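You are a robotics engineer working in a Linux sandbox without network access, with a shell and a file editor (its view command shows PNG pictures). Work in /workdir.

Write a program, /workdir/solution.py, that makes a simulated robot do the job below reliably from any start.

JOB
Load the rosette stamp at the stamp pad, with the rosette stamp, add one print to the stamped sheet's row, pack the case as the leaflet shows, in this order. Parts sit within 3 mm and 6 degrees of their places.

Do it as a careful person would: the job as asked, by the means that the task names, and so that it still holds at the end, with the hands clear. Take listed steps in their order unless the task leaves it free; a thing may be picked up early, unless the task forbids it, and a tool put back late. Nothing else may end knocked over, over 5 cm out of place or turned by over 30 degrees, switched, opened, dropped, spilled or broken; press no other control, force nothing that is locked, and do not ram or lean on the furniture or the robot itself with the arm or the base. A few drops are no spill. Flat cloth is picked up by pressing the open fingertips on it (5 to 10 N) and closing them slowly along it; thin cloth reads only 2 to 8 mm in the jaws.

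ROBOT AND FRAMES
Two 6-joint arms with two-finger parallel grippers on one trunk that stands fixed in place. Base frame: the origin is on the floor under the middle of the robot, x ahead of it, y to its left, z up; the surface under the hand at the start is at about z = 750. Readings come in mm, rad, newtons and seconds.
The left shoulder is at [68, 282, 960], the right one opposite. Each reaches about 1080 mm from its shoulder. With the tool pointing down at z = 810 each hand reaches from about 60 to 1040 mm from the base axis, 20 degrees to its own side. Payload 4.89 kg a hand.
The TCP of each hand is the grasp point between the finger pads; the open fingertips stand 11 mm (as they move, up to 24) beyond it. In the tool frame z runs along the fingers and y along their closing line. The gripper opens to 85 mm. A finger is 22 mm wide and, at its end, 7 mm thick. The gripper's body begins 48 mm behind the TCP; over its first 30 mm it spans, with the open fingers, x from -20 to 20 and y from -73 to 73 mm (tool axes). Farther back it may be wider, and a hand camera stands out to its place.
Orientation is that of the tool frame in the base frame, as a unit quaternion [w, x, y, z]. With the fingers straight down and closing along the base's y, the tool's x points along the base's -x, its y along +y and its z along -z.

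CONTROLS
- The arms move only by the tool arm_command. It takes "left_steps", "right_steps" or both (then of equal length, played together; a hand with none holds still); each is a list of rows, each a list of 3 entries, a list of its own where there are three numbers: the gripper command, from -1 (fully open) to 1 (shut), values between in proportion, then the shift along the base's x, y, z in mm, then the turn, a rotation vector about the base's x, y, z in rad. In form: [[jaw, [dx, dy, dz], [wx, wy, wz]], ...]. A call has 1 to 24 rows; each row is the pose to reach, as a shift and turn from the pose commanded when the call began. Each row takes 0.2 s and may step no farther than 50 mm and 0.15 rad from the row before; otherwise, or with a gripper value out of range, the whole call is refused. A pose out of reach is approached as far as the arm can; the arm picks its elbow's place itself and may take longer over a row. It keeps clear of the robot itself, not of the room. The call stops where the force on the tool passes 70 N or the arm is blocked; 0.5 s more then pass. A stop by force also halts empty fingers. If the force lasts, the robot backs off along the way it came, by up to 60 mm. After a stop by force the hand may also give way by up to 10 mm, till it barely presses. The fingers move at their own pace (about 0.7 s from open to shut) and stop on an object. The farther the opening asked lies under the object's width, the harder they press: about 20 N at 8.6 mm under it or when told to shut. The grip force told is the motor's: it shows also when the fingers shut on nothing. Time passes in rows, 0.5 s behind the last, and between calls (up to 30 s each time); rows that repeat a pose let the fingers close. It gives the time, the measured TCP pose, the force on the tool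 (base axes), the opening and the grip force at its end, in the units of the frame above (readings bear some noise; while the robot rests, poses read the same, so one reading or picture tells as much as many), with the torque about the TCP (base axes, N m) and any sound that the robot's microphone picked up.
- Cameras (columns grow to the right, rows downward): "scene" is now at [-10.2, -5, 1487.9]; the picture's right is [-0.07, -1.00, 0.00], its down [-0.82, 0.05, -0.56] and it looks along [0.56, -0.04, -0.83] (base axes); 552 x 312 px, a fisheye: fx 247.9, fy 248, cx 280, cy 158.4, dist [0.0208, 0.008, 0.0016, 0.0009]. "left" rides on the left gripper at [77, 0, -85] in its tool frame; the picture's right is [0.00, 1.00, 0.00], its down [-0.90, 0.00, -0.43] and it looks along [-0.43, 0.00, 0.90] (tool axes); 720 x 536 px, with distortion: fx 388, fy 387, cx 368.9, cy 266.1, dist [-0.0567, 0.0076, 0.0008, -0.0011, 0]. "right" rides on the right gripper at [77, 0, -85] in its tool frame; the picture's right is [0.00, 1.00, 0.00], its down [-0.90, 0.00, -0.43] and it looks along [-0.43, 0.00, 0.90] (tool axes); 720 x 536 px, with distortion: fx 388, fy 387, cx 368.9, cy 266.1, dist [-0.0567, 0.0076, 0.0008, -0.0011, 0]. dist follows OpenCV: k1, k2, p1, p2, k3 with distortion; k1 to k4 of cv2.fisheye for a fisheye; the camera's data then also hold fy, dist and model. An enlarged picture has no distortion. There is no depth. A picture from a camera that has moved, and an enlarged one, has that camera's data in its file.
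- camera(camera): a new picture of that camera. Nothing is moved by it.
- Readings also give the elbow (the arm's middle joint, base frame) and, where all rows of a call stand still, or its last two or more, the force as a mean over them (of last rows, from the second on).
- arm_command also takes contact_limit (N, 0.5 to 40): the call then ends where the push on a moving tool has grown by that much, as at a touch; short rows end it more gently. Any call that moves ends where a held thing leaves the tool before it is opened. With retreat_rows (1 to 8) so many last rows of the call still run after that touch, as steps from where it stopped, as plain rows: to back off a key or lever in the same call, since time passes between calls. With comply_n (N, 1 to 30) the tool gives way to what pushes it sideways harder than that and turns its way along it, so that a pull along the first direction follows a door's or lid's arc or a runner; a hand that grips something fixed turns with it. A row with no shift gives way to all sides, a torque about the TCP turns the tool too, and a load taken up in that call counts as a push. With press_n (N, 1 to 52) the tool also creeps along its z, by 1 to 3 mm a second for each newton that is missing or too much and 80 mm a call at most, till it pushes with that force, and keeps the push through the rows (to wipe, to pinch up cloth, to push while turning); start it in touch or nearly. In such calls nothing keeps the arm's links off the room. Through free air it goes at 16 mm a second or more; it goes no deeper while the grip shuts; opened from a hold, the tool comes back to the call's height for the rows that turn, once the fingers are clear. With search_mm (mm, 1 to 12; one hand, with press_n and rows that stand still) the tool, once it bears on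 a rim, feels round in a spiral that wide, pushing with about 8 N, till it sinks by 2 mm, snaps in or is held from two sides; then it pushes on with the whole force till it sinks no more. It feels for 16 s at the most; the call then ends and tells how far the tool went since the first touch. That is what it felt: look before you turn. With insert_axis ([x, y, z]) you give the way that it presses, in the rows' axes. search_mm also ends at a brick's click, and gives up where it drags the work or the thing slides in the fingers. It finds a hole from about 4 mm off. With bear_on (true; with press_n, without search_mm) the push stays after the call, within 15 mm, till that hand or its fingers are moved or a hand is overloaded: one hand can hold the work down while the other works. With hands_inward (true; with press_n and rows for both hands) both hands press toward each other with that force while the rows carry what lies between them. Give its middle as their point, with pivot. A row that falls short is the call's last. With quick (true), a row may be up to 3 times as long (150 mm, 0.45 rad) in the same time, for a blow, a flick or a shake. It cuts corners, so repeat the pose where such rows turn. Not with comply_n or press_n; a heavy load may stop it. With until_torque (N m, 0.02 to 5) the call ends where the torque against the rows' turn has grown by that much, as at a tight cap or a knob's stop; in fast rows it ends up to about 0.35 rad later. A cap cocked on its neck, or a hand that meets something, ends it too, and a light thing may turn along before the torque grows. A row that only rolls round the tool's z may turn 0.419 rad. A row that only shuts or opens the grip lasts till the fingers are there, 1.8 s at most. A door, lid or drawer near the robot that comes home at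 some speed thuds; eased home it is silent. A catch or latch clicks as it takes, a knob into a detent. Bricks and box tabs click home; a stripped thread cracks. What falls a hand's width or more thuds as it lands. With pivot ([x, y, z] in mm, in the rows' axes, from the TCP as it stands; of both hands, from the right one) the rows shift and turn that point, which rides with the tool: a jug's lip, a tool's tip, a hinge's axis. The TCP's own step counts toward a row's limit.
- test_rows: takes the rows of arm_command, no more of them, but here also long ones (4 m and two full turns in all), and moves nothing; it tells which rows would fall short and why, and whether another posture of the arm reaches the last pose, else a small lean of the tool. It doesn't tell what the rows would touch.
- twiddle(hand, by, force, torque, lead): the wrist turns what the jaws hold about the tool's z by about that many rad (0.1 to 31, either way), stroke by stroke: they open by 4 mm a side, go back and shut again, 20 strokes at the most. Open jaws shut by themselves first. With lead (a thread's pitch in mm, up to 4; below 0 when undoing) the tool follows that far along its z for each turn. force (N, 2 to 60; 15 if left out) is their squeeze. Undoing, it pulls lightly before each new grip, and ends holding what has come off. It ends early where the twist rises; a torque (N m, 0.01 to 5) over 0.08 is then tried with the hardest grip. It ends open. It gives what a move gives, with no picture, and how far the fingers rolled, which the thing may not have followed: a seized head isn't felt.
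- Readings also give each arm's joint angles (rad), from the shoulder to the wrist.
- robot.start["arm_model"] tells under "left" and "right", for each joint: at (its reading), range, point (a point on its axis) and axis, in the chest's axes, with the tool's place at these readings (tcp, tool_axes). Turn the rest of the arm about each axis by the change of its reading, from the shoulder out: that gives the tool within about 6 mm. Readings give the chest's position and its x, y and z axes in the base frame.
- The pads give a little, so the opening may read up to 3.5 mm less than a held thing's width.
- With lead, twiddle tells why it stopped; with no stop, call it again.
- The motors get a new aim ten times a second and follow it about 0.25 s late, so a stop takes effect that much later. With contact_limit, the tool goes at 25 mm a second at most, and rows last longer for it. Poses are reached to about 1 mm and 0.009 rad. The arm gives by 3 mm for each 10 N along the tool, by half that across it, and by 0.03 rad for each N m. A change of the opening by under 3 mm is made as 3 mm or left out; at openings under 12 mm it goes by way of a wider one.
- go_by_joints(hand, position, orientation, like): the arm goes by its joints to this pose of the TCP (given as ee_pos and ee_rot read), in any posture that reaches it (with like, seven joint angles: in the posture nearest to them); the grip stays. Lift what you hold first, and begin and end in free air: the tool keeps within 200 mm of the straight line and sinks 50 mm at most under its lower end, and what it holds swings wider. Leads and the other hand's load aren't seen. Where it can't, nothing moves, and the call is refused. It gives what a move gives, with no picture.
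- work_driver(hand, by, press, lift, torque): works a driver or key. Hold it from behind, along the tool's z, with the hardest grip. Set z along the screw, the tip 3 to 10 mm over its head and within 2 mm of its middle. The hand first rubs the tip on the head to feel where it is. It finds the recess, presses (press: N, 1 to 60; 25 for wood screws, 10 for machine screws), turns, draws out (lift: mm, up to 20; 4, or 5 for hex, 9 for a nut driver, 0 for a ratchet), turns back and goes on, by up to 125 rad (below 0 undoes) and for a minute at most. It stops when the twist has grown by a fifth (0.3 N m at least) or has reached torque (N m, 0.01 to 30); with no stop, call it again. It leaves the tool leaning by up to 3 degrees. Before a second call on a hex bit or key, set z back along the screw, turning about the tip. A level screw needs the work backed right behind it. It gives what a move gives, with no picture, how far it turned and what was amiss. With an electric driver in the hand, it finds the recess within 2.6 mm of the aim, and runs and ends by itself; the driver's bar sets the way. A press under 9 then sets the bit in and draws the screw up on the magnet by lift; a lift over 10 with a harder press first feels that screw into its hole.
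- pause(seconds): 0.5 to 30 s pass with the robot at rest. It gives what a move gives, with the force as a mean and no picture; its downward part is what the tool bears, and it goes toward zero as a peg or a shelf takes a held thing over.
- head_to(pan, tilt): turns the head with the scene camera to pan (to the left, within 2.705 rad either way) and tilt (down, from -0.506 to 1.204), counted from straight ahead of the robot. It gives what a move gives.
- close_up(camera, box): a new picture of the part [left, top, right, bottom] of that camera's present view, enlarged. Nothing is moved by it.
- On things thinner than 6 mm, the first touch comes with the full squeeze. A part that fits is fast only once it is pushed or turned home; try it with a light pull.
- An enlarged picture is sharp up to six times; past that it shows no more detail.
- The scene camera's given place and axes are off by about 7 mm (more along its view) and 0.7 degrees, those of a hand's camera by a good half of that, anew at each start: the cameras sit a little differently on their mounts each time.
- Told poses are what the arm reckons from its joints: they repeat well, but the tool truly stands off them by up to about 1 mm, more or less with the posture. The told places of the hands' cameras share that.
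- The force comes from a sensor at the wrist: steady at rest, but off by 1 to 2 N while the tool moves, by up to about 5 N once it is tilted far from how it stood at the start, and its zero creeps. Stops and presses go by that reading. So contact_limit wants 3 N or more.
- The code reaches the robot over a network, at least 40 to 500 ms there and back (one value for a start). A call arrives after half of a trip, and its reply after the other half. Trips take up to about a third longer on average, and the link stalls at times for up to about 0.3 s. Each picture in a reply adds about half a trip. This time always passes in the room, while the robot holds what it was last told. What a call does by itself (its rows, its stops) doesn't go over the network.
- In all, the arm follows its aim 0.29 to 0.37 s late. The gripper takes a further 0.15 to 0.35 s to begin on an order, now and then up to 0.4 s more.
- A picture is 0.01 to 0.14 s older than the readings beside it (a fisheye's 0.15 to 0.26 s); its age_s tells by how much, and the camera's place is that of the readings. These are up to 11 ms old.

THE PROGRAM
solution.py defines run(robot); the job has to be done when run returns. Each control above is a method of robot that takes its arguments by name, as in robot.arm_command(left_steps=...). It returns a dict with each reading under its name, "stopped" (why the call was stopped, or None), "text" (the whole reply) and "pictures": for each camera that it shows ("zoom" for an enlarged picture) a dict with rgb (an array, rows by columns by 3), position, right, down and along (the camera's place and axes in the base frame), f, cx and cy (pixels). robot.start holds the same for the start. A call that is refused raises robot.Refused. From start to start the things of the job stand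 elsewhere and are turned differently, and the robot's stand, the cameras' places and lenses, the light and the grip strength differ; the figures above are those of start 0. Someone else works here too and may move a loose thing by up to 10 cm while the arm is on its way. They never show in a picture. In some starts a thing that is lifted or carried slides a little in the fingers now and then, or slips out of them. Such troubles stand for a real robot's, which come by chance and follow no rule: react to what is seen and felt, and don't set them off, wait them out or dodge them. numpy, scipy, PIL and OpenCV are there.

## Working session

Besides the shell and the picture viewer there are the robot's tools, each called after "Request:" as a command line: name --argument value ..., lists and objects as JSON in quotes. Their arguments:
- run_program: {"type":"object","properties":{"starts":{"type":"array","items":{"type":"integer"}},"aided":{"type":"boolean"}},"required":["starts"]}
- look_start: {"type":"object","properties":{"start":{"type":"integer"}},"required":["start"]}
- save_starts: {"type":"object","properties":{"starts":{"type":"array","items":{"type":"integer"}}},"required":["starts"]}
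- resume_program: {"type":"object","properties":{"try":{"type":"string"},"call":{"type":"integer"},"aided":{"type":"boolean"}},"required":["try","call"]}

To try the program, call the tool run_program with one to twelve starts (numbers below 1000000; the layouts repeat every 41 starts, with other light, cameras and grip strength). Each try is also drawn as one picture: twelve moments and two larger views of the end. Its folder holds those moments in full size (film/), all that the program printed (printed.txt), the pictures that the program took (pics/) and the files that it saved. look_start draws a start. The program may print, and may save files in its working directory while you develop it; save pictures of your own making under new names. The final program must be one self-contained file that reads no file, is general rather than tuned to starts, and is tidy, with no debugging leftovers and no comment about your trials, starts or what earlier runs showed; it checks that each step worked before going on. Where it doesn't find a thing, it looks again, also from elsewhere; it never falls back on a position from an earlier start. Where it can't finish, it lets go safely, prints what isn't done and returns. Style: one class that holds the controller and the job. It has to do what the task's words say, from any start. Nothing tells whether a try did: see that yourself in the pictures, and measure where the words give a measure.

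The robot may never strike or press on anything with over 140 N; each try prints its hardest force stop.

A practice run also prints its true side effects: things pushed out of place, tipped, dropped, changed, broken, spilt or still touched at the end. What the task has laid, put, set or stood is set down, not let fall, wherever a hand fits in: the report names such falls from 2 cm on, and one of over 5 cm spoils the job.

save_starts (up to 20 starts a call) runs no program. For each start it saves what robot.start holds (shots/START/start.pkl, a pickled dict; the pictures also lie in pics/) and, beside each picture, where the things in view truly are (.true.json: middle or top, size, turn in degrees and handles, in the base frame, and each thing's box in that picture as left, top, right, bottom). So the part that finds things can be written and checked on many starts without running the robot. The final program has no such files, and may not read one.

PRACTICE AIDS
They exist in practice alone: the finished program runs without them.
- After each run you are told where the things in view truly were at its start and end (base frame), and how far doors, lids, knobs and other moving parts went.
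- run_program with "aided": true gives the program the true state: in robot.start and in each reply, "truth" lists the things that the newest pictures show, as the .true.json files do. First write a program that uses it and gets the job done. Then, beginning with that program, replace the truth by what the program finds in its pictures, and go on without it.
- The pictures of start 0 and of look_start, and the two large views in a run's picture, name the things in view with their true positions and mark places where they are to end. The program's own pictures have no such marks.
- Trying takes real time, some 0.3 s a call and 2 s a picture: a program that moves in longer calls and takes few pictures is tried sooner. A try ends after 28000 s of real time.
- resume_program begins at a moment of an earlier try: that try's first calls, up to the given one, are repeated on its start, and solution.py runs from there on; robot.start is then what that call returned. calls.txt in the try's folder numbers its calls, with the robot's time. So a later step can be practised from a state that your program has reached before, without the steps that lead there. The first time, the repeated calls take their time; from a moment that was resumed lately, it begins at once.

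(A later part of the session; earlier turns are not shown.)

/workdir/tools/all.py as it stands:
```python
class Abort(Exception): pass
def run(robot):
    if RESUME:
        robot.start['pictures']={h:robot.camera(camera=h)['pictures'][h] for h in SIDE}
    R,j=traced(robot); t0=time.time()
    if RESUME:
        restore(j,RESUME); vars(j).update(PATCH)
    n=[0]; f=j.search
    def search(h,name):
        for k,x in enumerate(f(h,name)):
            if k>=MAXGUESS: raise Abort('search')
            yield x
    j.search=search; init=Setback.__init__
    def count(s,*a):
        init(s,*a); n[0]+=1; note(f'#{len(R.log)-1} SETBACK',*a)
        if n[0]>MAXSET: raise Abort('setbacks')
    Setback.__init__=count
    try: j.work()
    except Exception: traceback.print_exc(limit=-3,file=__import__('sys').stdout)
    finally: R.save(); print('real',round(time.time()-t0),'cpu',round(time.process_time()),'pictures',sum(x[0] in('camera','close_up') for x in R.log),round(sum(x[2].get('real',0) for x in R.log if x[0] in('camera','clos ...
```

```bash
cd /workdir && cat src/d_controller.py
```

```text
# ---------------------------------------------------------------- the controller and the job

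# How far a fit expects a thing to be shifted along and turned about x, y and z.
STANDING = np.array([5, 5, 0.7, 0.002, 0.002, 0.1])
ASKEW = np.array([5, 5, 5, 0.1, 0.1, 0.1])
IN_JAWS = np.array([2, 1, 2, 0.01, 0.05, 0.02])
GOOD_FIT = 0.7
TRIES = 5


class Setback(Exception):
    """A step has not worked, and may be tried again."""


class StampJob:
    """Controls both arms and their cameras, and does the job."""

    def __init__(self, robot):
        self.robot = robot
        self.state = dict(robot.start)
        self.jaws = dict.fromkeys(SIDE, JAWS)
        self.held = dict.fromkeys(SIDE)
        self.optics = {hand: np.zeros(7) for hand in SIDE}
        self.lens = {hand: self.as_view(hand, robot.start["pictures"][hand]) for hand in SIDE}
        self.resting = dict.fromkeys(SIDE, False)
        self.at = {}
        self.packed = set()
        self.print_place = None
        self.pressed = False
        self.steps_done = 0

    # ------------------------------------------------------------ moving

    def tool(self, hand):
        w, x, y, z = self.state[f"{hand}_ee_rot"]
        matrix = pose(*self.state[f"{hand}_ee_pos"])
        matrix[:3, :3] = Rotation.from_quat([x, y, z, w]).as_matrix()
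        return matrix

    def opening(self, hand):
        return self.state[f"{hand}_opening"]

    def lift_force(self, hand):
        return self.state[f"{hand}_ft_force"][2]

    def play(self, hand, poses, **options):
        """Send poses as rows; false if the robot stopped on the way."""
        origin = self.tool(hand)
        jaw = 1 - 2 * self.jaws[hand] / JAWS
        for first in range(0, len(poses), 24):
            part = poses[first:first + 24]
            rows = [[jaw, (step[:3, 3] - origin[:3, 3]).tolist(),
                     Rotation.from_matrix(step[:3, :3] @ origin[:3, :3].T).as_rotvec().tolist()] for step in part]
            self.state.update(self.robot.arm_command(**{f"{hand}_steps": rows}, **options))
            self.check_holds()
            if self.state["stopped"]:
                return False
            origin = part[-1]
        return True

    def check_holds(self):
        """Notice when a held thing has left the fingers."""
        for hand, load in self.held.items():
            if load and self.opening(hand) < load.model.width - 4:
                self.held[hand] = None
                self.at[load.name] = levelled(self.tool(hand) @ load.pose, DESK)
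                raise Setback(f"the {load.name} slipped out of the fingers")

    def line(self, hand, start, end, stride):
        """Poses on a straight line, turning the way round that the wrist allows."""
        def numbers(tool):
            yaw, pitch, roll = Rotation.from_matrix((tool @ DOWNWARD)[:3, :3]).as_euler("ZYX")
            bearing = posture(hand, tool)[0]
            return np.r_[tool[:3, 3], bearing + wrap(yaw - bearing), pitch, roll]

        first = numbers(start)
        change = numbers(end) - first
        count = int(max(np.linalg.norm(change[:3]) / stride, np.linalg.norm(change[3:]) / 0.11)) + 1
        return [pose(*(first + change * (k + 1) / count)) @ DOWNWARD for k in range(count)]

    def path(self, hand, waypoints, stride):
        poses = [self.tool(hand)]
        for waypoint in waypoints:
            poses += self.line(hand, poses[-1], waypoint, stride)
        return poses[1:]

    def move(self, hand, *waypoints, stride=40.0):
        """Move through free air."""
        if not self.play(hand, self.path(hand, waypoints, stride)):
            raise Setback(f"the {hand} arm was stopped: {self.state['stopped']}")

    def feel(self, hand, *waypoints, stride, limit):
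        """Move until the tool touches something; true if it did."""
        return not self.play(hand, self.path(hand, waypoints, stride), contact_limit=limit)

    def set_jaws(self, hand, opening):
        self.jaws[hand] = opening
        self.play(hand, [self.tool(hand)])

    def travel(self, hand, target, height=TRAVEL_HEIGHT):
        """Go to a pose at no less than a height on the way, with the other hand out of the way."""
        self.rest("left" if hand == "right" else "right")
        self.resting[hand] = False
        self.cross(hand, target, height)

    def cross(self, hand, target, height):
        up, over = (raised(end, max(0.0, height - end[2, 3])) for end in (self.tool(hand), target))
        self.move(hand, up, up, over, over, target, stride=30.0 if self.held[hand] else 45.0)

    def rest(self, hand):
        if not self.resting[hand]:
            self.jaws[hand] = JAWS
            self.cross(hand, hand_pose(*RESTS[hand]), TRAVEL_HEIGHT)
            self.resting[hand] = True

    # ------------------------------------------------------------ looking

    def as_view(self, hand, picture):
        """A picture with its camera, and a mask of the part that the gripper leaves clear."""
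        tool = self.tool(hand)
        told = pose(*transform(tool, CAMERA_PLACE))
        axes = np.array([picture[axis] for axis in ("right", "down", "along")]).T
        told[:3, :3] = Rotation.from_matrix(axes).as_matrix()
        view = corrected(Record(rgb=picture["rgb"].astype(np.float32), tool=tool, told=told,
                                told_focal=np.array([picture["f"], picture.get("fy", picture["f"])]),
                                centre=np.array([picture["cx"], picture["cy"]]),
                                distortion=picture.get("dist", np.zeros(5))), self.optics[hand])
        view.clear = np.zeros(view.rgb.shape[:2], np.float32)
        view.clear[4:-4, 4:-4] = 1
        for part in gripper(self.opening(hand)):
            hull = cv2.convexHull(np.clip(project(view, transform(tool, part.corners)), -9000, 9000).astype(np.int32))
            cv2.fillConvexPoly(view.clear, hull, 0)
            cv2.polylines(view.clear, [hull], True, 0, int(view.focal[0] / 55))
        return view

    def look(self, hand):
        self.state.update(self.robot.camera(camera=hand))
        return self.as_view(hand, self.state["pictures"][hand])

    def look_close(self, hand, point, radius):
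        """An enlarged picture of what lies within a radius of a point."""
        lens = corrected(self.lens[hand], self.optics[hand])
        lens.camera = self.tool(hand) @ inverse(lens.tool) @ lens.camera
        size = np.array(lens.rgb.shape[1::-1])
        reach = radius * lens.focal[1] / np.linalg.norm(point - lens.camera[:3, 3])
        half = size / size[1] * np.clip(reach, 44, size[1] / 2)
        middle = np.clip(project(lens, point), half, size - half)
        self.state.update(self.robot.close_up(camera=hand, box=[int(k) for k in np.r_[middle - half, middle + half]]))
        return self.as_view(hand, self.state["pictures"]["zoom"])

    def face(self, hand, point, distance, turn=0.0, lean=-0.1):
        """Bring the camera over a point, tipped toward the shoulder as far as the arm's reach demands."""
        bearing = posture(hand, hand_pose(*point))[0]
        tool = hand_pose(0, 0, 0, bearing + turn, lean)
        tool[:3, 3] = -tool[:3, :3] @ (distance * SIGHT + CAMERA_PLACE)
        for tip in np.arange(0, 1.0, 0.05):
            target = pose(*point, bearing, -tip) @ pose(yaw=-bearing) @ tool
            if posture(hand, target)[1] < EASY_STRETCH:
                break
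        self.travel(hand, target)

    def others(self, name):
        """All things but one, standing or held, as (shape, pose)."""
        things = [(SHAPES[other], where) for other, where in self.at.items() if other != name]
        return things + [(load.model, self.tool(hand) @ load.pose)
                         for hand, load in self.held.items() if load and load.name != name]

    def fit(self, view, name, guess, spread, reach, frame=None):
        """Fit a thing's shape to a picture. It may shift and turn in the frame (else its own) by
        about the spread. Gives its pose and the share of its edges that the picture bears out."""
        frame = guess if frame is None else frame
        inner = inverse(frame) @ guess
        screens = [(model, where) for model, where in self.others(name)
                   if model.height != SHAPES[name].height or apart(where, guess) > 20]
        values, edges = np.zeros(6), None
        for scope in np.geomspace(reach, 0.6, 5):
            edges = seen_edges(view, SHAPES[name], frame @ offset(values) @ inner, screens, scope)
            if edges is None:
                return guess, 0.0
            values = solve(lambda v: misfit(edges, view, frame @ offset(v) @ inner), edges.weight,
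                           values, spread, max(scope / 2, 0.7 / edges.scale))
        where = frame @ offset(values) @ inner
        close = np.abs(misfit(edges, view, where)) < max(0.4, 1.0 / edges.scale)
        return where, np.mean(close * edges.weight)

    def calibrate(self, hand):
        """Work out how a hand's camera sits on its mount, from views of the case from several sides."""
        self.glimpse(hand, "case")
        case, views = levelled(self.at["case"], DESK), []
        for turn, lean in ((-1.1, 0.0), (0.0, 0.45), (1.1, 0.0)):
            self.face(hand, case[:3, 3], 240, turn, lean)
            views.append(self.look(hand))

        def errors(values):
            return np.concatenate([misfit(seen, corrected(seen.view, values[:7]), case @ offset(values[7:]))
                                   for seen in edges])

        values, spread = np.zeros(13), np.array([4, 4, 4, 0.008, 0.008, 0.008, 0.01, 10, 10, 0.3, 0, 0, 0.05])
        for scope in np.geomspace(10, 1.2, 7):
            edges = [seen_edges(corrected(view, values[:7]), SHAPES["case"], case @ offset(values[7:]),
                                self.others("case"), scope) for view in views]
            if None in edges:
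                raise Setback("the case is out of sight")
            weight = np.concatenate([seen.weight for seen in edges])
            values = solve(errors, weight, values, spread, scope / 2)
        if np.mean(weight * (np.abs(errors(values)) < 0.6)) < 0.85:
            raise Setback("the views of the case do not agree")
        self.optics[hand], self.at["case"] = values[:7], case @ offset(values[7:])
```

```bash
cd /workdir && cat src/e_finding.py
```

```text
    # ------------------------------------------------------------ finding things

    def note(self, name, where):
        """Record a thing's pose; what is packed goes along with the case."""
        for other in self.packed if name == "case" else ():
            self.at[other] = where @ inverse(self.at["case"]) @ self.at[other]
        self.at[name] = where

    def footings(self, name, where):
        """The heights at which a thing may stand at a place, the likeliest first."""
        def over(other, length, width):
            return other != name and other in self.at and np.all(
                np.abs(transform(inverse(self.at[other]), where[:3, 3])[:2]) < [length / 2, width / 2])

        if name in PLACES and over("case", 246, 82):
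            return [DESK + PLACES[name][2, 3], DESK + DECK]
        if name in COLOURS:
            return [DESK + HOOD_ROOF] if over("hood", 254, 90) else [DESK, DESK + TRAY_FLOOR]
        return [DESK + 2, DESK] if name == "lid" else [DESK]

    def measure(self, view, name, guess, reach):
        """A thing's pose near a guess, level on its footing unless the picture says otherwise, and its fit."""
        footings = np.array(self.footings(name, guess))
        if len(footings) > 1:
            guess = self.fit(view, name, levelled(guess, footings[0]), STANDING * [1, 1, 8, 1, 1, 1], reach)[0]
        footing = footings[np.argmin(np.abs(footings - guess[2, 3]))]
        where, quality = self.fit(view, name, levelled(guess, footing), STANDING, reach)
        if quality < 0.85 and name not in ("case", "sheet"):
            askew, gain = self.fit(view, name, where, ASKEW, reach)
            if gain > quality + 0.1:
                return askew, gain
        return where, quality

    def still_there(self, view, name):
        """Measure a thing anew near its known pose; false if it is no longer there."""
        known = self.at[name]
        if tilt(known) < 0.03:
            known = levelled(known, min(self.footings(name, known), key=lambda z: abs(z - known[2, 3])))
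        where, quality = self.fit(view, name, known, STANDING * [1, 1, 1, 1, 1, name not in COLOURS], 2.5)
        if quality > GOOD_FIT and apart(where, known) < 4:
            self.note(name, where)
            return True
        return False

    def search(self, hand, name):
        """Yield guesses at a thing's pose with their pictures, from where it should be and then all round that."""
        home = np.array(self.at[name][:2, 3] if name in self.at else ZONES[name])
        for number, shift in enumerate(((0, 0), (-40, 0), (0, 200), (0, -200), (-200, 0))):
            point = np.r_[home + shift, DESK]
            self.face(hand, point, 340, 0.7 * (number % 2))
            view = self.look(hand)
            for guess in self.guesses(view, name, point):
                yield view, guess

    def glimpse(self, hand, name):
        """Get a big thing's rough pose, for which the camera need not be calibrated."""
        for view, guess in self.search(hand, name):
            where, quality = self.fit(view, name, guess, 3 * STANDING, 8)
            if quality > 0.6:
                return self.note(name, where)
        raise Setback(f"the {name} is nowhere to be seen")

    def find(self, hand, name):
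        """Look for a thing, from elsewhere too, until its pose is known; gives the picture that shows it."""
        examine = self.examine_stamp if name in COLOURS else self.examine
        for _, guess in chain([(None, self.at[name])] if name in self.at else [], self.search(hand, name)):
            view = examine(hand, name, guess)
            if view:
                return view
        raise Setback(f"the {name} is nowhere to be seen")

    def examine(self, hand, name, guess):
        """Measure a box-like thing from close by; gives the picture if it is near the guess."""
        radius = SHAPES[name].radius
        middle = np.r_[guess[:2, 3], DESK + 10]
        across = wrap(heading(guess) + np.pi / 2 - posture(hand, hand_pose(*middle))[0], np.pi)
        self.face(hand, middle, 150 + 0.8 * radius, np.clip(across, -0.8, 0.8))
        view = self.look(hand) if radius > 100 else self.look_close(hand, middle, radius + 8)
        starts = [guess, guess @ pose(yaw=np.pi)] if name in ("pad", "lid") else [guess]
        where, quality = max((self.measure(view, name, start, 7) for start in starts), key=lambda found: found[1])
        if quality > GOOD_FIT:
            self.note(name, where)
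            return view
        return None

    def guesses(self, view, name, point):
        """The likeliest poses of a thing in a wide picture of what lies round a point."""
        if name in COLOURS:
            places = [where for where in colour_places(view, COLOURS[name], point, 260)
                      if "sheet" not in self.at or transform(inverse(self.at["sheet"]), where[:3, 3])[1] < 200]
            return sorted(places, key=lambda where: clearance(raised(where, 6)[None, :3, 3], self.others(name)) < 6)[:3]
        if name == "hood":
            knobs = colour_places(view, WOOD, point, 260, height=50)[:3]
            return [where for knob in knobs for where in sketch_places(view, SHAPES[name], knob[:3, 3], 3)[:1]]
        return sketch_places(view, SHAPES[name], point, 200)

    def examine_stamp(self, hand, name, guess):
        """Measure and read the stamp near a guess from close by; gives the picture if it is the one asked for."""
        footing = self.footings(name, guess)[0]
        middle = np.r_[guess[:2, 3], footing + 14]
        self.face(hand, middle, 175)
        view = self.look_close(hand, middle, 36)
        twins = sorted((other for other in WELLS if COLOURS[other] == COLOURS[name]), key=lambda other: other != name)
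        starts = [levelled(guess, footing), silhouette_pose(view, SHAPES[name], COLOURS[name], [levelled(guess, footing)])]
        for start, twin in product(starts, twins):
            where, quality = self.measure(view, twin, start, 2.5)
            if quality > GOOD_FIT:
                score, label = read_emblem(view, where @ pose(z=STAMP_HEIGHT), LABEL, twin)
                if score > 0.83:
                    self.note(twin, where @ pose(yaw=heading(inverse(where) @ label)))
                    return view if twin == name else None
        return None

    def note_stamps(self, hand, names):
        """Note roughly where some stamps stand, so that the fingers keep clear of them."""
        point = np.r_[ZONES[names[0]], DESK]
        self.face(hand, point, 340)
        view = self.look(hand)
        for name in names:
            for where in self.guesses(view, name, point)[:1]:
                self.at[name] = where

    def free_spot(self, hand, radius):
        """The middle of a bare patch of desk in front of the sheet, where both hands reach."""
        wanted = transform(self.at["sheet"], [-30, -235, 0])
        self.face(hand, wanted, 340)
        grain = 4.0
        image, shown = rectify(self.look(hand), pose(*wanted), 240, grain)
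        contrast = tones(image) - np.median(tones(image)[shown], axis=0)
        bare = shown & (contrast[..., 0] < 0.55) & (np.linalg.norm(contrast[..., 1:], axis=-1) < 0.3)
        bare = cv2.copyMakeBorder(cv2.medianBlur(bare.astype(np.uint8), 3)[1:-1, 1:-1], *[1] * 4, cv2.BORDER_CONSTANT)
        room = cv2.distanceTransform(bare, cv2.DIST_L2, 5) * grain
        spots = np.argwhere(room > radius)[:, ::-1] * grain - 240 + wanted[:2]
        for x, y in sorted(spots, key=lambda spot: np.linalg.norm(spot - wanted[:2])):
            if clearance(level(circle(radius - 20, x, y), DESK + 5), self.others(None)) >= 20:
                return pose(x, y, DESK)
        raise Setback("there is no free spot on the desk")

    def prints(self, hand, place):
        """The middles of the prints that show near a place on the sheet, in the sheet's frame."""
        centre, grain = self.at["sheet"] @ place, 0.5
        image, shown = rectify(self.look_close(hand, centre[:3, 3], 58), centre, 75, grain)
        outline = transform(inverse(place), level(rectangle(207, 294), 0))[:, :2]
        paper = shown & (painted([([outline], 1)], 75, grain, 0) > 0.99)
        if not paper.any():
            return []
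        ink = tones(image)[..., 2]
        ink = np.where(paper, ink - np.median(ink[paper]), 0)
        pattern = painted([([circle(PRINT)], 1), ([circle(0.65 * PRINT)], 0.3)], PRINT + 3, grain, 0)
        score = match(ink, pattern, np.ones_like(pattern), [0.0])[0]
        score[cv2.matchTemplate(ink, (pattern - pattern.mean()) / pattern.var() / pattern.size, cv2.TM_CCORR) < 0.02] = 0
        return [transform(place, [*(cells * grain), 0])[:2] for value, cells, _ in peaks(score, 8, 30) if value > 0.5]
```

```bash
cd /workdir && cat src/f_handling.py
```

```text
    # ------------------------------------------------------------ handling things

    def obstacles(self, name, later=False):
        """What the hand and a thing have to keep clear of, now or once the earlier parts are packed."""
        things = [(SHAPES[other], where) for other, where in self.at.items() if other not in (name, "sheet")]
        if later and name in WELLS:
            things += [(SHAPES["lid"], self.at["case"] @ PLACES["lid"])]
        return things + [(TABLE, np.eye(4)), (LEAFLET, self.at["sheet"])]

    def strain(self, hand, tool, opening, obstacles):
        """How awkward a tool pose is; infinite if the arm cannot take it or the hand hits something."""
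        _, stretch, roll = posture(hand, tool)
        stretch = max(stretch, posture(hand, raised(tool, 50))[1])
        if stretch > FULL_STRETCH or abs(roll) > WRIST_ROLL:
            return np.inf
        room = clearance(transform(tool, hand_points(opening)), obstacles)
        if room < 0.5:
            return np.inf
        return max(0.0, stretch - EASY_STRETCH) / 12 + max(0.0, 5 - room) / 3 + 0.15 * roll ** 2

    def best_place(self, hand, name, grip, base, places, later=False):
        """Of the places on a base, the least awkward one for a grip, with its strain."""
        opening, obstacles = SHAPES[name].width + 9, self.obstacles(name, later)
        frame = self.at[base] if base else np.eye(4)
        return min(((self.strain(hand, frame @ place @ grip, opening, obstacles), place) for place in places),
                   key=lambda option: option[0])

    def choose_grip(self, hands, name, stations):
        """The least awkward hand and grip for taking a thing and bringing it to each station, a (base, places) pair."""
        best, choice = np.inf, None
        for grip, hand in product(sorted(SHAPES[name].grips, key=lambda grip: grip[2, 2]), hands):
            cost = 4 * (np.pi - tilt(grip)) + self.resting[hand]
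            for base, places in [(name, [np.eye(4)])] + stations:
                if cost < best:
                    cost += self.best_place(hand, name, grip, base, places, later=base == "case")[0]
            if cost < best:
                best, choice = cost, (hand, grip)
        return choice

    def pick(self, hand, name, grip):
        model = SHAPES[name]
        self.jaws[hand] = model.width + 9
        self.travel(hand, raised(self.at[name] @ grip, 50))
        if not self.still_there(self.look(hand), name):
            raise Setback(f"the {name} has been moved")
        target = self.at[name] @ grip
        if self.feel(hand, raised(target, 25), target, stride=5, limit=7):
            self.move(hand, raised(self.tool(hand), 50))
            raise Setback(f"the fingers met something on their way to the {name}")
        self.set_jaws(hand, 0.0)
        if abs(self.opening(hand) - model.width) > 3.5:
            self.set_jaws(hand, model.width + 9)
            self.move(hand, raised(self.tool(hand), 50))
            raise Setback(f"the fingers did not close on the {name}")
        origin = self.at.pop(name)
        self.held[hand] = Record(name=name, model=model, origin=origin, pose=inverse(self.tool(hand)) @ origin)
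        self.packed.discard(name)
        lifted = self.tool(hand)
        self.move(hand, raised(lifted, 8), raised(lifted, 16), raised(lifted, 34), stride=6)

    def carry(self, hand, where):
        """Bring the held thing over a pose, as low as is safe on the way."""
        load = self.held[hand]
        target = where @ inverse(load.pose)
        points = np.vstack([hand_points(round(load.model.width)), transform(load.pose, load.model.skin)])
        obstacles = self.obstacles(load.name)
        for height in (42, 52, 68, 90):
            ends = [raised(end, DESK + height - (end @ load.pose)[2, 3]) for end in (self.tool(hand), target)]
            if all(clearance(transform(step, points), obstacles) > 7 for step in self.line(hand, *ends, 12.0)):
                break
        self.travel(hand, raised(target, DESK + 42 - where[2, 3]), ends[1][2, 3])

    def inspect_hold(self, hand):
        """Measure how the held thing sits in the fingers."""
        load, tool = self.held[hand], self.tool(hand)
        middle = transform(tool @ load.pose, [0, 0, load.model.height / 2])
        view = self.look_close(hand, middle, load.model.radius + 8)
        frame = tool @ pose(z=15)
        where, quality = max((self.fit(view, load.name, tool @ load.pose, IN_JAWS, reach, frame) for reach in (1.5, 6)),
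                             key=lambda found: found[1])
        if quality < 0.55:
            raise Setback(f"the {load.name} cannot be made out in the fingers")
        if load.name in WELLS:
            score, label = read_emblem(view, where @ pose(z=STAMP_HEIGHT), LABEL, load.name)
            turn = wrap(heading(inverse(where) @ label), 2 * np.pi / FOLDS[load.name])
            where = where @ pose(yaw=turn * (score > 0.75))
        load.pose = inverse(tool) @ where

    def hover(self, hand, base, places):
        """Hold the thing over a place on a base; gives the tool pose at which it would stand there."""
        load = self.held[hand]
        for _ in range(TRIES):
            strain, place = self.best_place(hand, load.name, inverse(load.pose), base, places)
            if strain == np.inf:
                self.put_back(hand)
                raise Setback(f"the {load.name} cannot be brought to its place in this grip")
            self.carry(hand, self.at[base] @ place if base else place)
            if base is None or self.still_there(self.look(hand), base):
                self.inspect_hold(hand)
                return (self.at[base] @ place if base else place) @ inverse(load.pose)
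            self.find(hand, base)
        raise Setback(f"the {base} does not stay where it was seen")

    def put(self, hand, base, places):
        """Set the held thing down at one of the places on a base, and let go once it is felt to stand there."""
        load = self.held[hand]
        entry = 7 if load.name in WELLS else 13
        for _ in range(3):
            seat = self.hover(hand, base, places)
            self.move(hand, raised(seat, entry + 12), raised(seat, entry + 1), stride=6)
            self.feel(hand, raised(seat, entry), raised(seat, -2.5), stride=1.05, limit=4)
            if self.tool(hand)[2, 3] - seat[2, 3] < 2.8:
                return self.let_go(hand)
            self.move(hand, raised(self.tool(hand), 15), stride=5)
        raise Setback(f"the {load.name} does not go into its place")

    def put_back(self, hand):
        """Set the held thing down gently where it was taken from."""
        load = self.held[hand]
        self.carry(hand, load.origin)
        self.feel(hand, raised(load.origin, -8) @ inverse(load.pose), stride=2, limit=4)
        self.let_go(hand)

    def let_go(self, hand):
        load, self.held[hand] = self.held[hand], None
        self.at[load.name] = self.tool(hand) @ load.pose
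        self.set_jaws(hand, load.model.width + 9)
        tool = self.tool(hand)
        self.move(hand, raised(tool, 10), raised(tool, 25), raised(tool, 60), stride=12)

    def press(self, hand, seat, force=10.0):
        """Press the held stamp straight down for a moment, from over the tool pose at which it touches."""
        self.move(hand, raised(seat, 14), raised(seat, 3), stride=6)
        unloaded = self.lift_force(hand)
        give = seat[:3, :3] @ (GIVE * -seat[2, :3])
        self.play(hand, self.path(hand, [seat, pose(*(0.6 * force * give)) @ seat], 1.0), contact_limit=2 * force)
        for _ in range(4):
            missing = force - (self.lift_force(hand) - unloaded)
            if missing < 1:
                break
            self.move(hand, pose(*(missing * give)) @ self.tool(hand), stride=1.0)
        self.play(hand, [self.tool(hand)] * 3)
        reached = self.lift_force(hand) - unloaded
        eased = pose(*(-(reached + 3) * give)) @ self.tool(hand)
        self.move(hand, eased, raised(eased, 4), raised(eased, 30), stride=4)
        if reached < 0.7 * force:
            raise Setback("the stamp could not be pressed down")
```

```bash
cd /workdir && cat src/g_job.py; cat tools/dev.py tools/rec.py tools/build.sh tools/ed.py
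```

```text
    # ------------------------------------------------------------ the job

    def nearer_hand(self, name):
        """The free hand that is better placed for looking at a thing."""
        place = self.at[name][:2, 3] if name in self.at else ZONES[name]
        return min((hand for hand in SIDE if not self.held[hand]),
                   key=lambda hand: np.linalg.norm(place - SHOULDER[:2] * [1, SIDE[hand]]) + 100 * self.resting[hand])

    def holder(self, name):
        return next((hand for hand, load in self.held.items() if load and load.name == name), None)

    def take(self, name, stations, relay=True):
        """Have a thing in a grip that suits the stations, by way of a free spot if need be; gives the hand."""
        if not self.holder(name):
            self.find(self.nearer_hand(name), name)
            choice = self.choose_grip([hand for hand in SIDE if not self.held[hand]], name, stations)
            if choice:
                self.pick(choice[0], name, choice[1])
            elif relay:
                self.set_aside(name)
                return self.take(name, stations, relay=False)
            else:
                raise Setback(f"there is no way to take the {name}")
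        return self.holder(name)

    def set_aside(self, name):
        """Move a thing to a free spot of the desk, turned about as it will lie in the case."""
        spot = self.free_spot(self.holder(name) or self.nearer_hand(name), SHAPES[name].radius + 25)
        places = [spot @ pose(yaw=heading(self.at["case"]) + turn) for turn in (0, -0.6, 0.6, -1.2, 1.2)]
        hand = self.take(name, [(None, places)], relay=False)
        if name == "lid" and "pad" not in self.at:
            self.note("pad", self.held[hand].origin @ inverse(LID_ON_PAD))
        self.put(hand, None, places)

    def plan_print(self):
        """Find the sheet and its row of prints, and work out where the next one belongs."""
        self.find("left", "sheet")
        if abs(wrap(heading(self.at["sheet"]) + np.pi / 2)) > np.pi / 2:
            self.note("sheet", self.at["sheet"] @ pose(yaw=np.pi))
        for x, y in product((-50, 50), (120, -120, 0)):
            self.face("left", transform(self.at["sheet"], [x, y, 0]), 220)
            if not self.still_there(self.look("left"), "sheet"):
                raise Setback("the sheet has been moved")
            row = np.array(self.prints("left", pose(x, y)))
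            if len(row) > 1:
                axis, place = np.argmax(np.ptp(row, axis=0)), row.mean(axis=0)
                pitch = np.ptp(row[:, axis]) / (len(row) - 1)
                place[axis] -= np.sign(place[axis]) * pitch * (len(row) + 1) / 2
                self.print_place = pose(*place)
                return
        raise Setback("the sheet shows no row of prints")

    def print_shows(self, hand):
        return any(np.linalg.norm(middle - self.print_place[:2, 3]) < 6 for middle in self.prints(hand, self.print_place))

    def make_print(self):
        """Load the rosette stamp and print with it, unless an earlier press has left its print."""
        if self.pressed:
            hand = self.holder("rosette") or "left"
            self.face(hand, (self.at["sheet"] @ self.print_place)[:3, 3], 200)
            if self.print_shows(hand):
                return
        paper = ("sheet", [self.print_place @ pose(yaw=turn) for turn in turns(12)])
        hand = self.take("rosette", [paper, self.station("rosette")])
        self.press(hand, self.hover(hand, "pad", [pose(0, -1, FELT, turn) for turn in turns(12)]))
        seat = self.hover(hand, *paper)
        self.pressed = True
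        self.press(hand, seat)
        ahead = -seat[:2, 0] / np.linalg.norm(seat[:2, 0])
        self.move(hand, pose(*(25 * ahead), 42) @ seat, stride=15)
        if not self.print_shows(hand):
            raise Setback("the stamp has left no print")

    def wait_with_rosette(self):
        """Keep the inked stamp off the desk, and out of the way of the hand that packs the pad."""
        hand = self.holder("rosette")
        if hand == "left":
            load = self.held[hand]
            places = [self.at["sheet"] @ pose(-250, 0, 0, turn) for turn in turns(12)]
            self.carry(hand, self.best_place(hand, "rosette", inverse(load.pose), None, places)[1])
            self.resting[hand] = True
        elif hand:
            self.set_aside("rosette")

    def station(self, name):
        """The places in the case at which a part is right; the lid goes between the pad and the bay's walls."""
        place = PLACES[name]
        if name == "lid":
            place = inverse(self.at["case"]) @ self.at["pad"] @ LID_ON_PAD
            place = pose(BAY + 0.6 * (place[0, 3] - BAY), place[1, 3], PLACES["lid"][2, 3], heading(place))
        return "case", [place @ pose(yaw=turn) for turn in turns(FOLDS[name])]

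    def in_place(self, name):
        error = inverse(self.at["case"] @ self.station(name)[1][0]) @ self.at[name]
        return (np.linalg.norm(error[:2, 3]) < (1.3 if name == "pad" else 2.0) and abs(error[2, 3]) < 2.2
                and tilt(error) < 0.05 and abs(wrap(heading(error), 2 * np.pi / FOLDS[name])) < 0.06)

    def pack(self, name):
        hand = self.take(name, [self.station(name)])
        self.put(hand, *self.station(name))
        self.still_there(self.find(hand, name), "case")
        if not self.in_place(name):
            raise Setback(f"the {name} does not sit right")
        self.packed.add(name)

    def check_contents(self):
        """See that all parts are still in their places, and pack again any that is not."""
        view = self.find("right", "case")
        for name in [name for name in PLACES if name not in ("pad", "hood")]:
            if not (name in self.packed and self.still_there(view, name) and self.in_place(name)):
                self.packed.discard(name)
                self.find(self.nearer_hand(name), name)
                if self.in_place(name):
                    self.packed.add(name)
                else:
                    self.persist(self.pack, name)

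    def persist(self, step, *arguments):
        """Try a step again after a setback; each step carries on from how things then are."""
        for tries_left in reversed(range(TRIES)):
            try:
                return step(*arguments)
            except Setback as setback:
                if not tries_left:
                    raise
                print(f"Trying again: {setback}.")

    def steps(self):
        def packing(*names):
            return [(f"pack the {name}", self.pack, name) for name in names]

        return [("find the case", self.calibrate, "right"),
                ("find the hood", self.find, "right", "hood"),
                ("calibrate the left camera", self.calibrate, "left"),
                ("find the row of prints", self.plan_print),
                ("find the stamps by the pad", self.note_stamps, "left", ["rosette", "star"]),
                ("take the lid off the pad", self.set_aside, "lid"),
                ("bring the pad within reach of both hands", self.set_aside, "pad"),
                ("load the rosette stamp and add the print", self.make_print),
                ("make room for packing", self.wait_with_rosette),
                *packing("pad", "lid", "rosette", "star"),
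                ("find the stamps in the tray", self.note_stamps, "right", list(COLOURS)[2:]),
                *packing("heart", "sun", "moon", "flower", "arrow"),
                ("check the case's contents", self.check_contents),
                *packing("hood")]

    def withdraw(self):
        """Set down whatever is held and take both hands clear."""
        for hand in sorted(SIDE, key=self.resting.get):
            with suppress(Setback, self.robot.Refused):
                if self.held[hand]:
                    self.persist(self.put_back, hand)
                self.persist(self.rest, hand)

    def work(self):
        steps = self.steps()
        try:
            for _, *step in steps[self.steps_done:]:
                self.persist(*step)
                self.steps_done += 1
            print("The print is made and the case is packed.")
        except (Setback, self.robot.Refused) as trouble:
            print(f"Stopped: {trouble}.")
            print("Not done: " + "; ".join(title for title, *_ in steps[self.steps_done:]) + ".")
        self.withdraw()


def run(robot):
    StampJob(robot).work()
# dev.py [run call [patch]] : build the traced program, optionally resuming with the snapshot after that call
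import sys,glob,pickle,os,py_compile
a=sys.argv[1:]; blob=None; patch='{}'
if a:
    log,X=pickle.load(open(f'/workdir/runs/{a[0]}/log.pkl','rb')); blob=X[int(a[1])+1]; patch=a[2] if len(a)>2 else '{}'
s=''.join(open(f).read() for f in sorted(glob.glob('/workdir/src/*.py'))+['/workdir/tools/rec.py'])
s+=f"RESUME={blob!r}\nPATCH={patch}\nMAXGUESS={os.environ.get('G',3)}\nMAXSET={os.environ.get('S',3)}\n"+open('/workdir/tools/'+os.environ.get('TAIL','all.py')).read()
open('/workdir/solution.py','w').write(s); py_compile.compile('/workdir/solution.py',doraise=True)


# ======== practice only ========
import pickle, time, traceback
np.set_printoptions(precision=2,suppress=True,linewidth=200)
TRACE=open('trace.txt','w'); _print=print
def note(*a,**k): _print(*a,file=TRACE,flush=True)
def print(*a,**k): _print(*a,**k); note('>>',*a)
class Rec:
    def __init__(s,robot):
        s.r=robot; s.start=robot.start; s.Refused=robot.Refused; s.log=[('start',{},s.strip(robot.start))]; s.T={}; s.tr(robot.start); s.snaps={}; s.job=None
    def strip(s,r):
        r=dict(r); r['pictures']={k:{a:(b if a!='rgb' else cv2.imencode('.png',b,[cv2.IMWRITE_PNG_COMPRESSION,1])[1]) for a,b in p.items()} for k,p in r.get('pictures',{}).items()}; return r
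    def tr(s,r):
        for t in r.get('truth') or []: s.T[t['name']]=t
    def __getattr__(s,n):
        def f(**k):
            s.snaps[len(s.log)]=snap(s.job)
            t0=time.time(); r=getattr(s.r,n)(**k); r['real']=time.time()-t0; s.log.append((n,k,s.strip(r))); s.tr(r)
            if r.get('stopped') and 'as much as was asked' not in r['stopped']: note(f'   #{len(s.log)-1} STOP',r['stopped'])
            if 'heard' in r.get('text','') or 'sound' in r.get('text',''): note(f'   #{len(s.log)-1} SOUND',[l for l in r['text'].split('\n') if 'heard' in l or 'sound' in l])
            return r
        return f
    def save(s): pickle.dump((s.log,s.snaps),open('log.pkl','wb'))
    def true(s,n):
        t=s.T.get({'case':'stamp case','pad':'stamp pad','lid':'stamp pad lid','hood':'clear hood'}.get(n,n+' stamp'))
        return '' if t is None else f"true {t['centre'][:2]} {t['foot_top_z'][0]} {t['yaw']} t{t['tilt']}"
def snap(j):
    d={k:v for k,v in vars(j).items() if k not in('robot','state','lens','held') and not callable(v)}
    d['held']={h:l and (l.name,l.pose.copy(),l.origin) for h,l in j.held.items()}
    return pickle.dumps(d)
def restore(j,blob):
    d=pickle.loads(blob); d['held']={h:l and Record(name=l[0],model=SHAPES[l[0]],pose=l[1],origin=l[2]) for h,l in d['held'].items()}; vars(j).update(d)
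def brief(T): return f"[{T[0,3]:.1f} {T[1,3]:.1f} {T[2,3]:.1f} | {np.degrees(heading(T)):.1f} t{np.degrees(tilt(T)):.1f}]"
def fmt(x):
    if isinstance(x,np.ndarray) and x.shape==(4,4): return brief(x)
    if isinstance(x,(float,np.floating)): return f'{x:.2f}'
    if isinstance(x,(tuple,list)): return '('+' '.join(fmt(y) for y in x)+')'
    return str(x)
def traced(robot):
    R=Rec(robot); j=StampJob(R); R.job=j
    def say(*a): note(f"#{len(R.log)-1} t{j.state['time']:.0f}",*a,flush=True)
    def hook(n,after):
        f=getattr(j,n)
        def g(*a,**k):
            r=f(*a,**k); after(r,*a,**k); return r
        setattr(j,n,g)
    last={}
    def onfit(r,v,n,*a):
        if last.get((n,'v')) is not v or r[1]>last[n][1]: last[n]=r
        last[n,'v']=v
    hook('fit',onfit)
    hook('calibrate',lambda r,h:say('calib',h,j.optics[h][:3],j.optics[h][3:]*1000,brief(j.at['case'])))
    for m in('examine','examine_stamp'): hook(m,lambda r,h,n,g:say('exam',n,bool(r),brief(j.at[n]) if r else 'guess '+brief(g),fmt(last.get(n,[0,0])[1]),R.true(n)))
    hook('still_there',lambda r,v,n:say(' still',n,r,fmt(last[n]),R.true(n)))
    hook('choose_grip',lambda r,h,n,s:say('grip',n,r and (r[0],np.degrees(Rotation.from_matrix((r[1]@DOWNWARD)[:3,:3]).as_euler('ZYX')).round().tolist(),r[1][:3,3].round().tolist())))
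    hook('prints',lambda r,h,p:say('prints',fmt(r)))
    hook('free_spot',lambda r,*a:say('spot',fmt(r)))
    f0=j.inspect_hold
    def ih(h):
        l=j.held[h]; p=l.pose.copy(); f0(h); d=l.pose@inverse(p); say(' hold',l.name,(l.pose[:3,3]-p[:3,3]),np.degrees(Rotation.from_matrix(d[:3,:3]).as_rotvec()),fmt(last[l.name][1]),j.opening(h))
    j.inspect_hold=ih
    def onhover(r,h,*a): last['seat']=r
    hook('hover',onhover)
    def onfeel(r,h,*w,**k):
        if j.held[h]: say(' feel',r,j.tool(h)[:3,3]-last['seat'][:3,3],np.array(j.state[h+'_ft_force']))
    hook('feel',onfeel)
    def onplace(r,n):
        f=FOLDS[n]; e=inverse(j.at['case']@j.station(n)[1][0])@j.at[n]; say('PLACED',n,r,e[:3,3],fmt(np.degrees(wrap(heading(e),2*np.pi/f))),fmt(np.degrees(tilt(e))))
    hook('in_place',onplace)
    hook('press',lambda r,h,*a:say('pressed',[round(x[2][h+'_ft_force'][2],1) for x in R.log[-7:] if x[0]=='arm_command']))
    return R,j
#!/bin/bash
cd /workdir
if [ -n "$1" ]; then cat src/*.py tools/rec.py tools/$1 > solution.py; else cat src/*.py > solution.py; fi
python3 -m py_compile solution.py && wc -l solution.py
import glob
def rep(old,new,count=1):
    hits=[f for f in sorted(glob.glob('/workdir/src/*.py')) if old in open(f).read()]
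    assert len(hits)==1,(hits,old); s=open(hits[0]).read(); assert count==0 or s.count(old)==count,(s.count(old),old); open(hits[0],'w').write(s.replace(old,new))
def block(start,end,new):
    "replace from start up to (not including) end; end None = end of file"
    hits=[f for f in sorted(glob.glob('/workdir/src/*.py')) if start in open(f).read()]
    assert len(hits)==1,(hits,start); s=open(hits[0]).read(); a=s.index(start); b=len(s) if end is None else s.index(end,a+1); open(hits[0],'w').write(s[:a]+new+s[b:])
```

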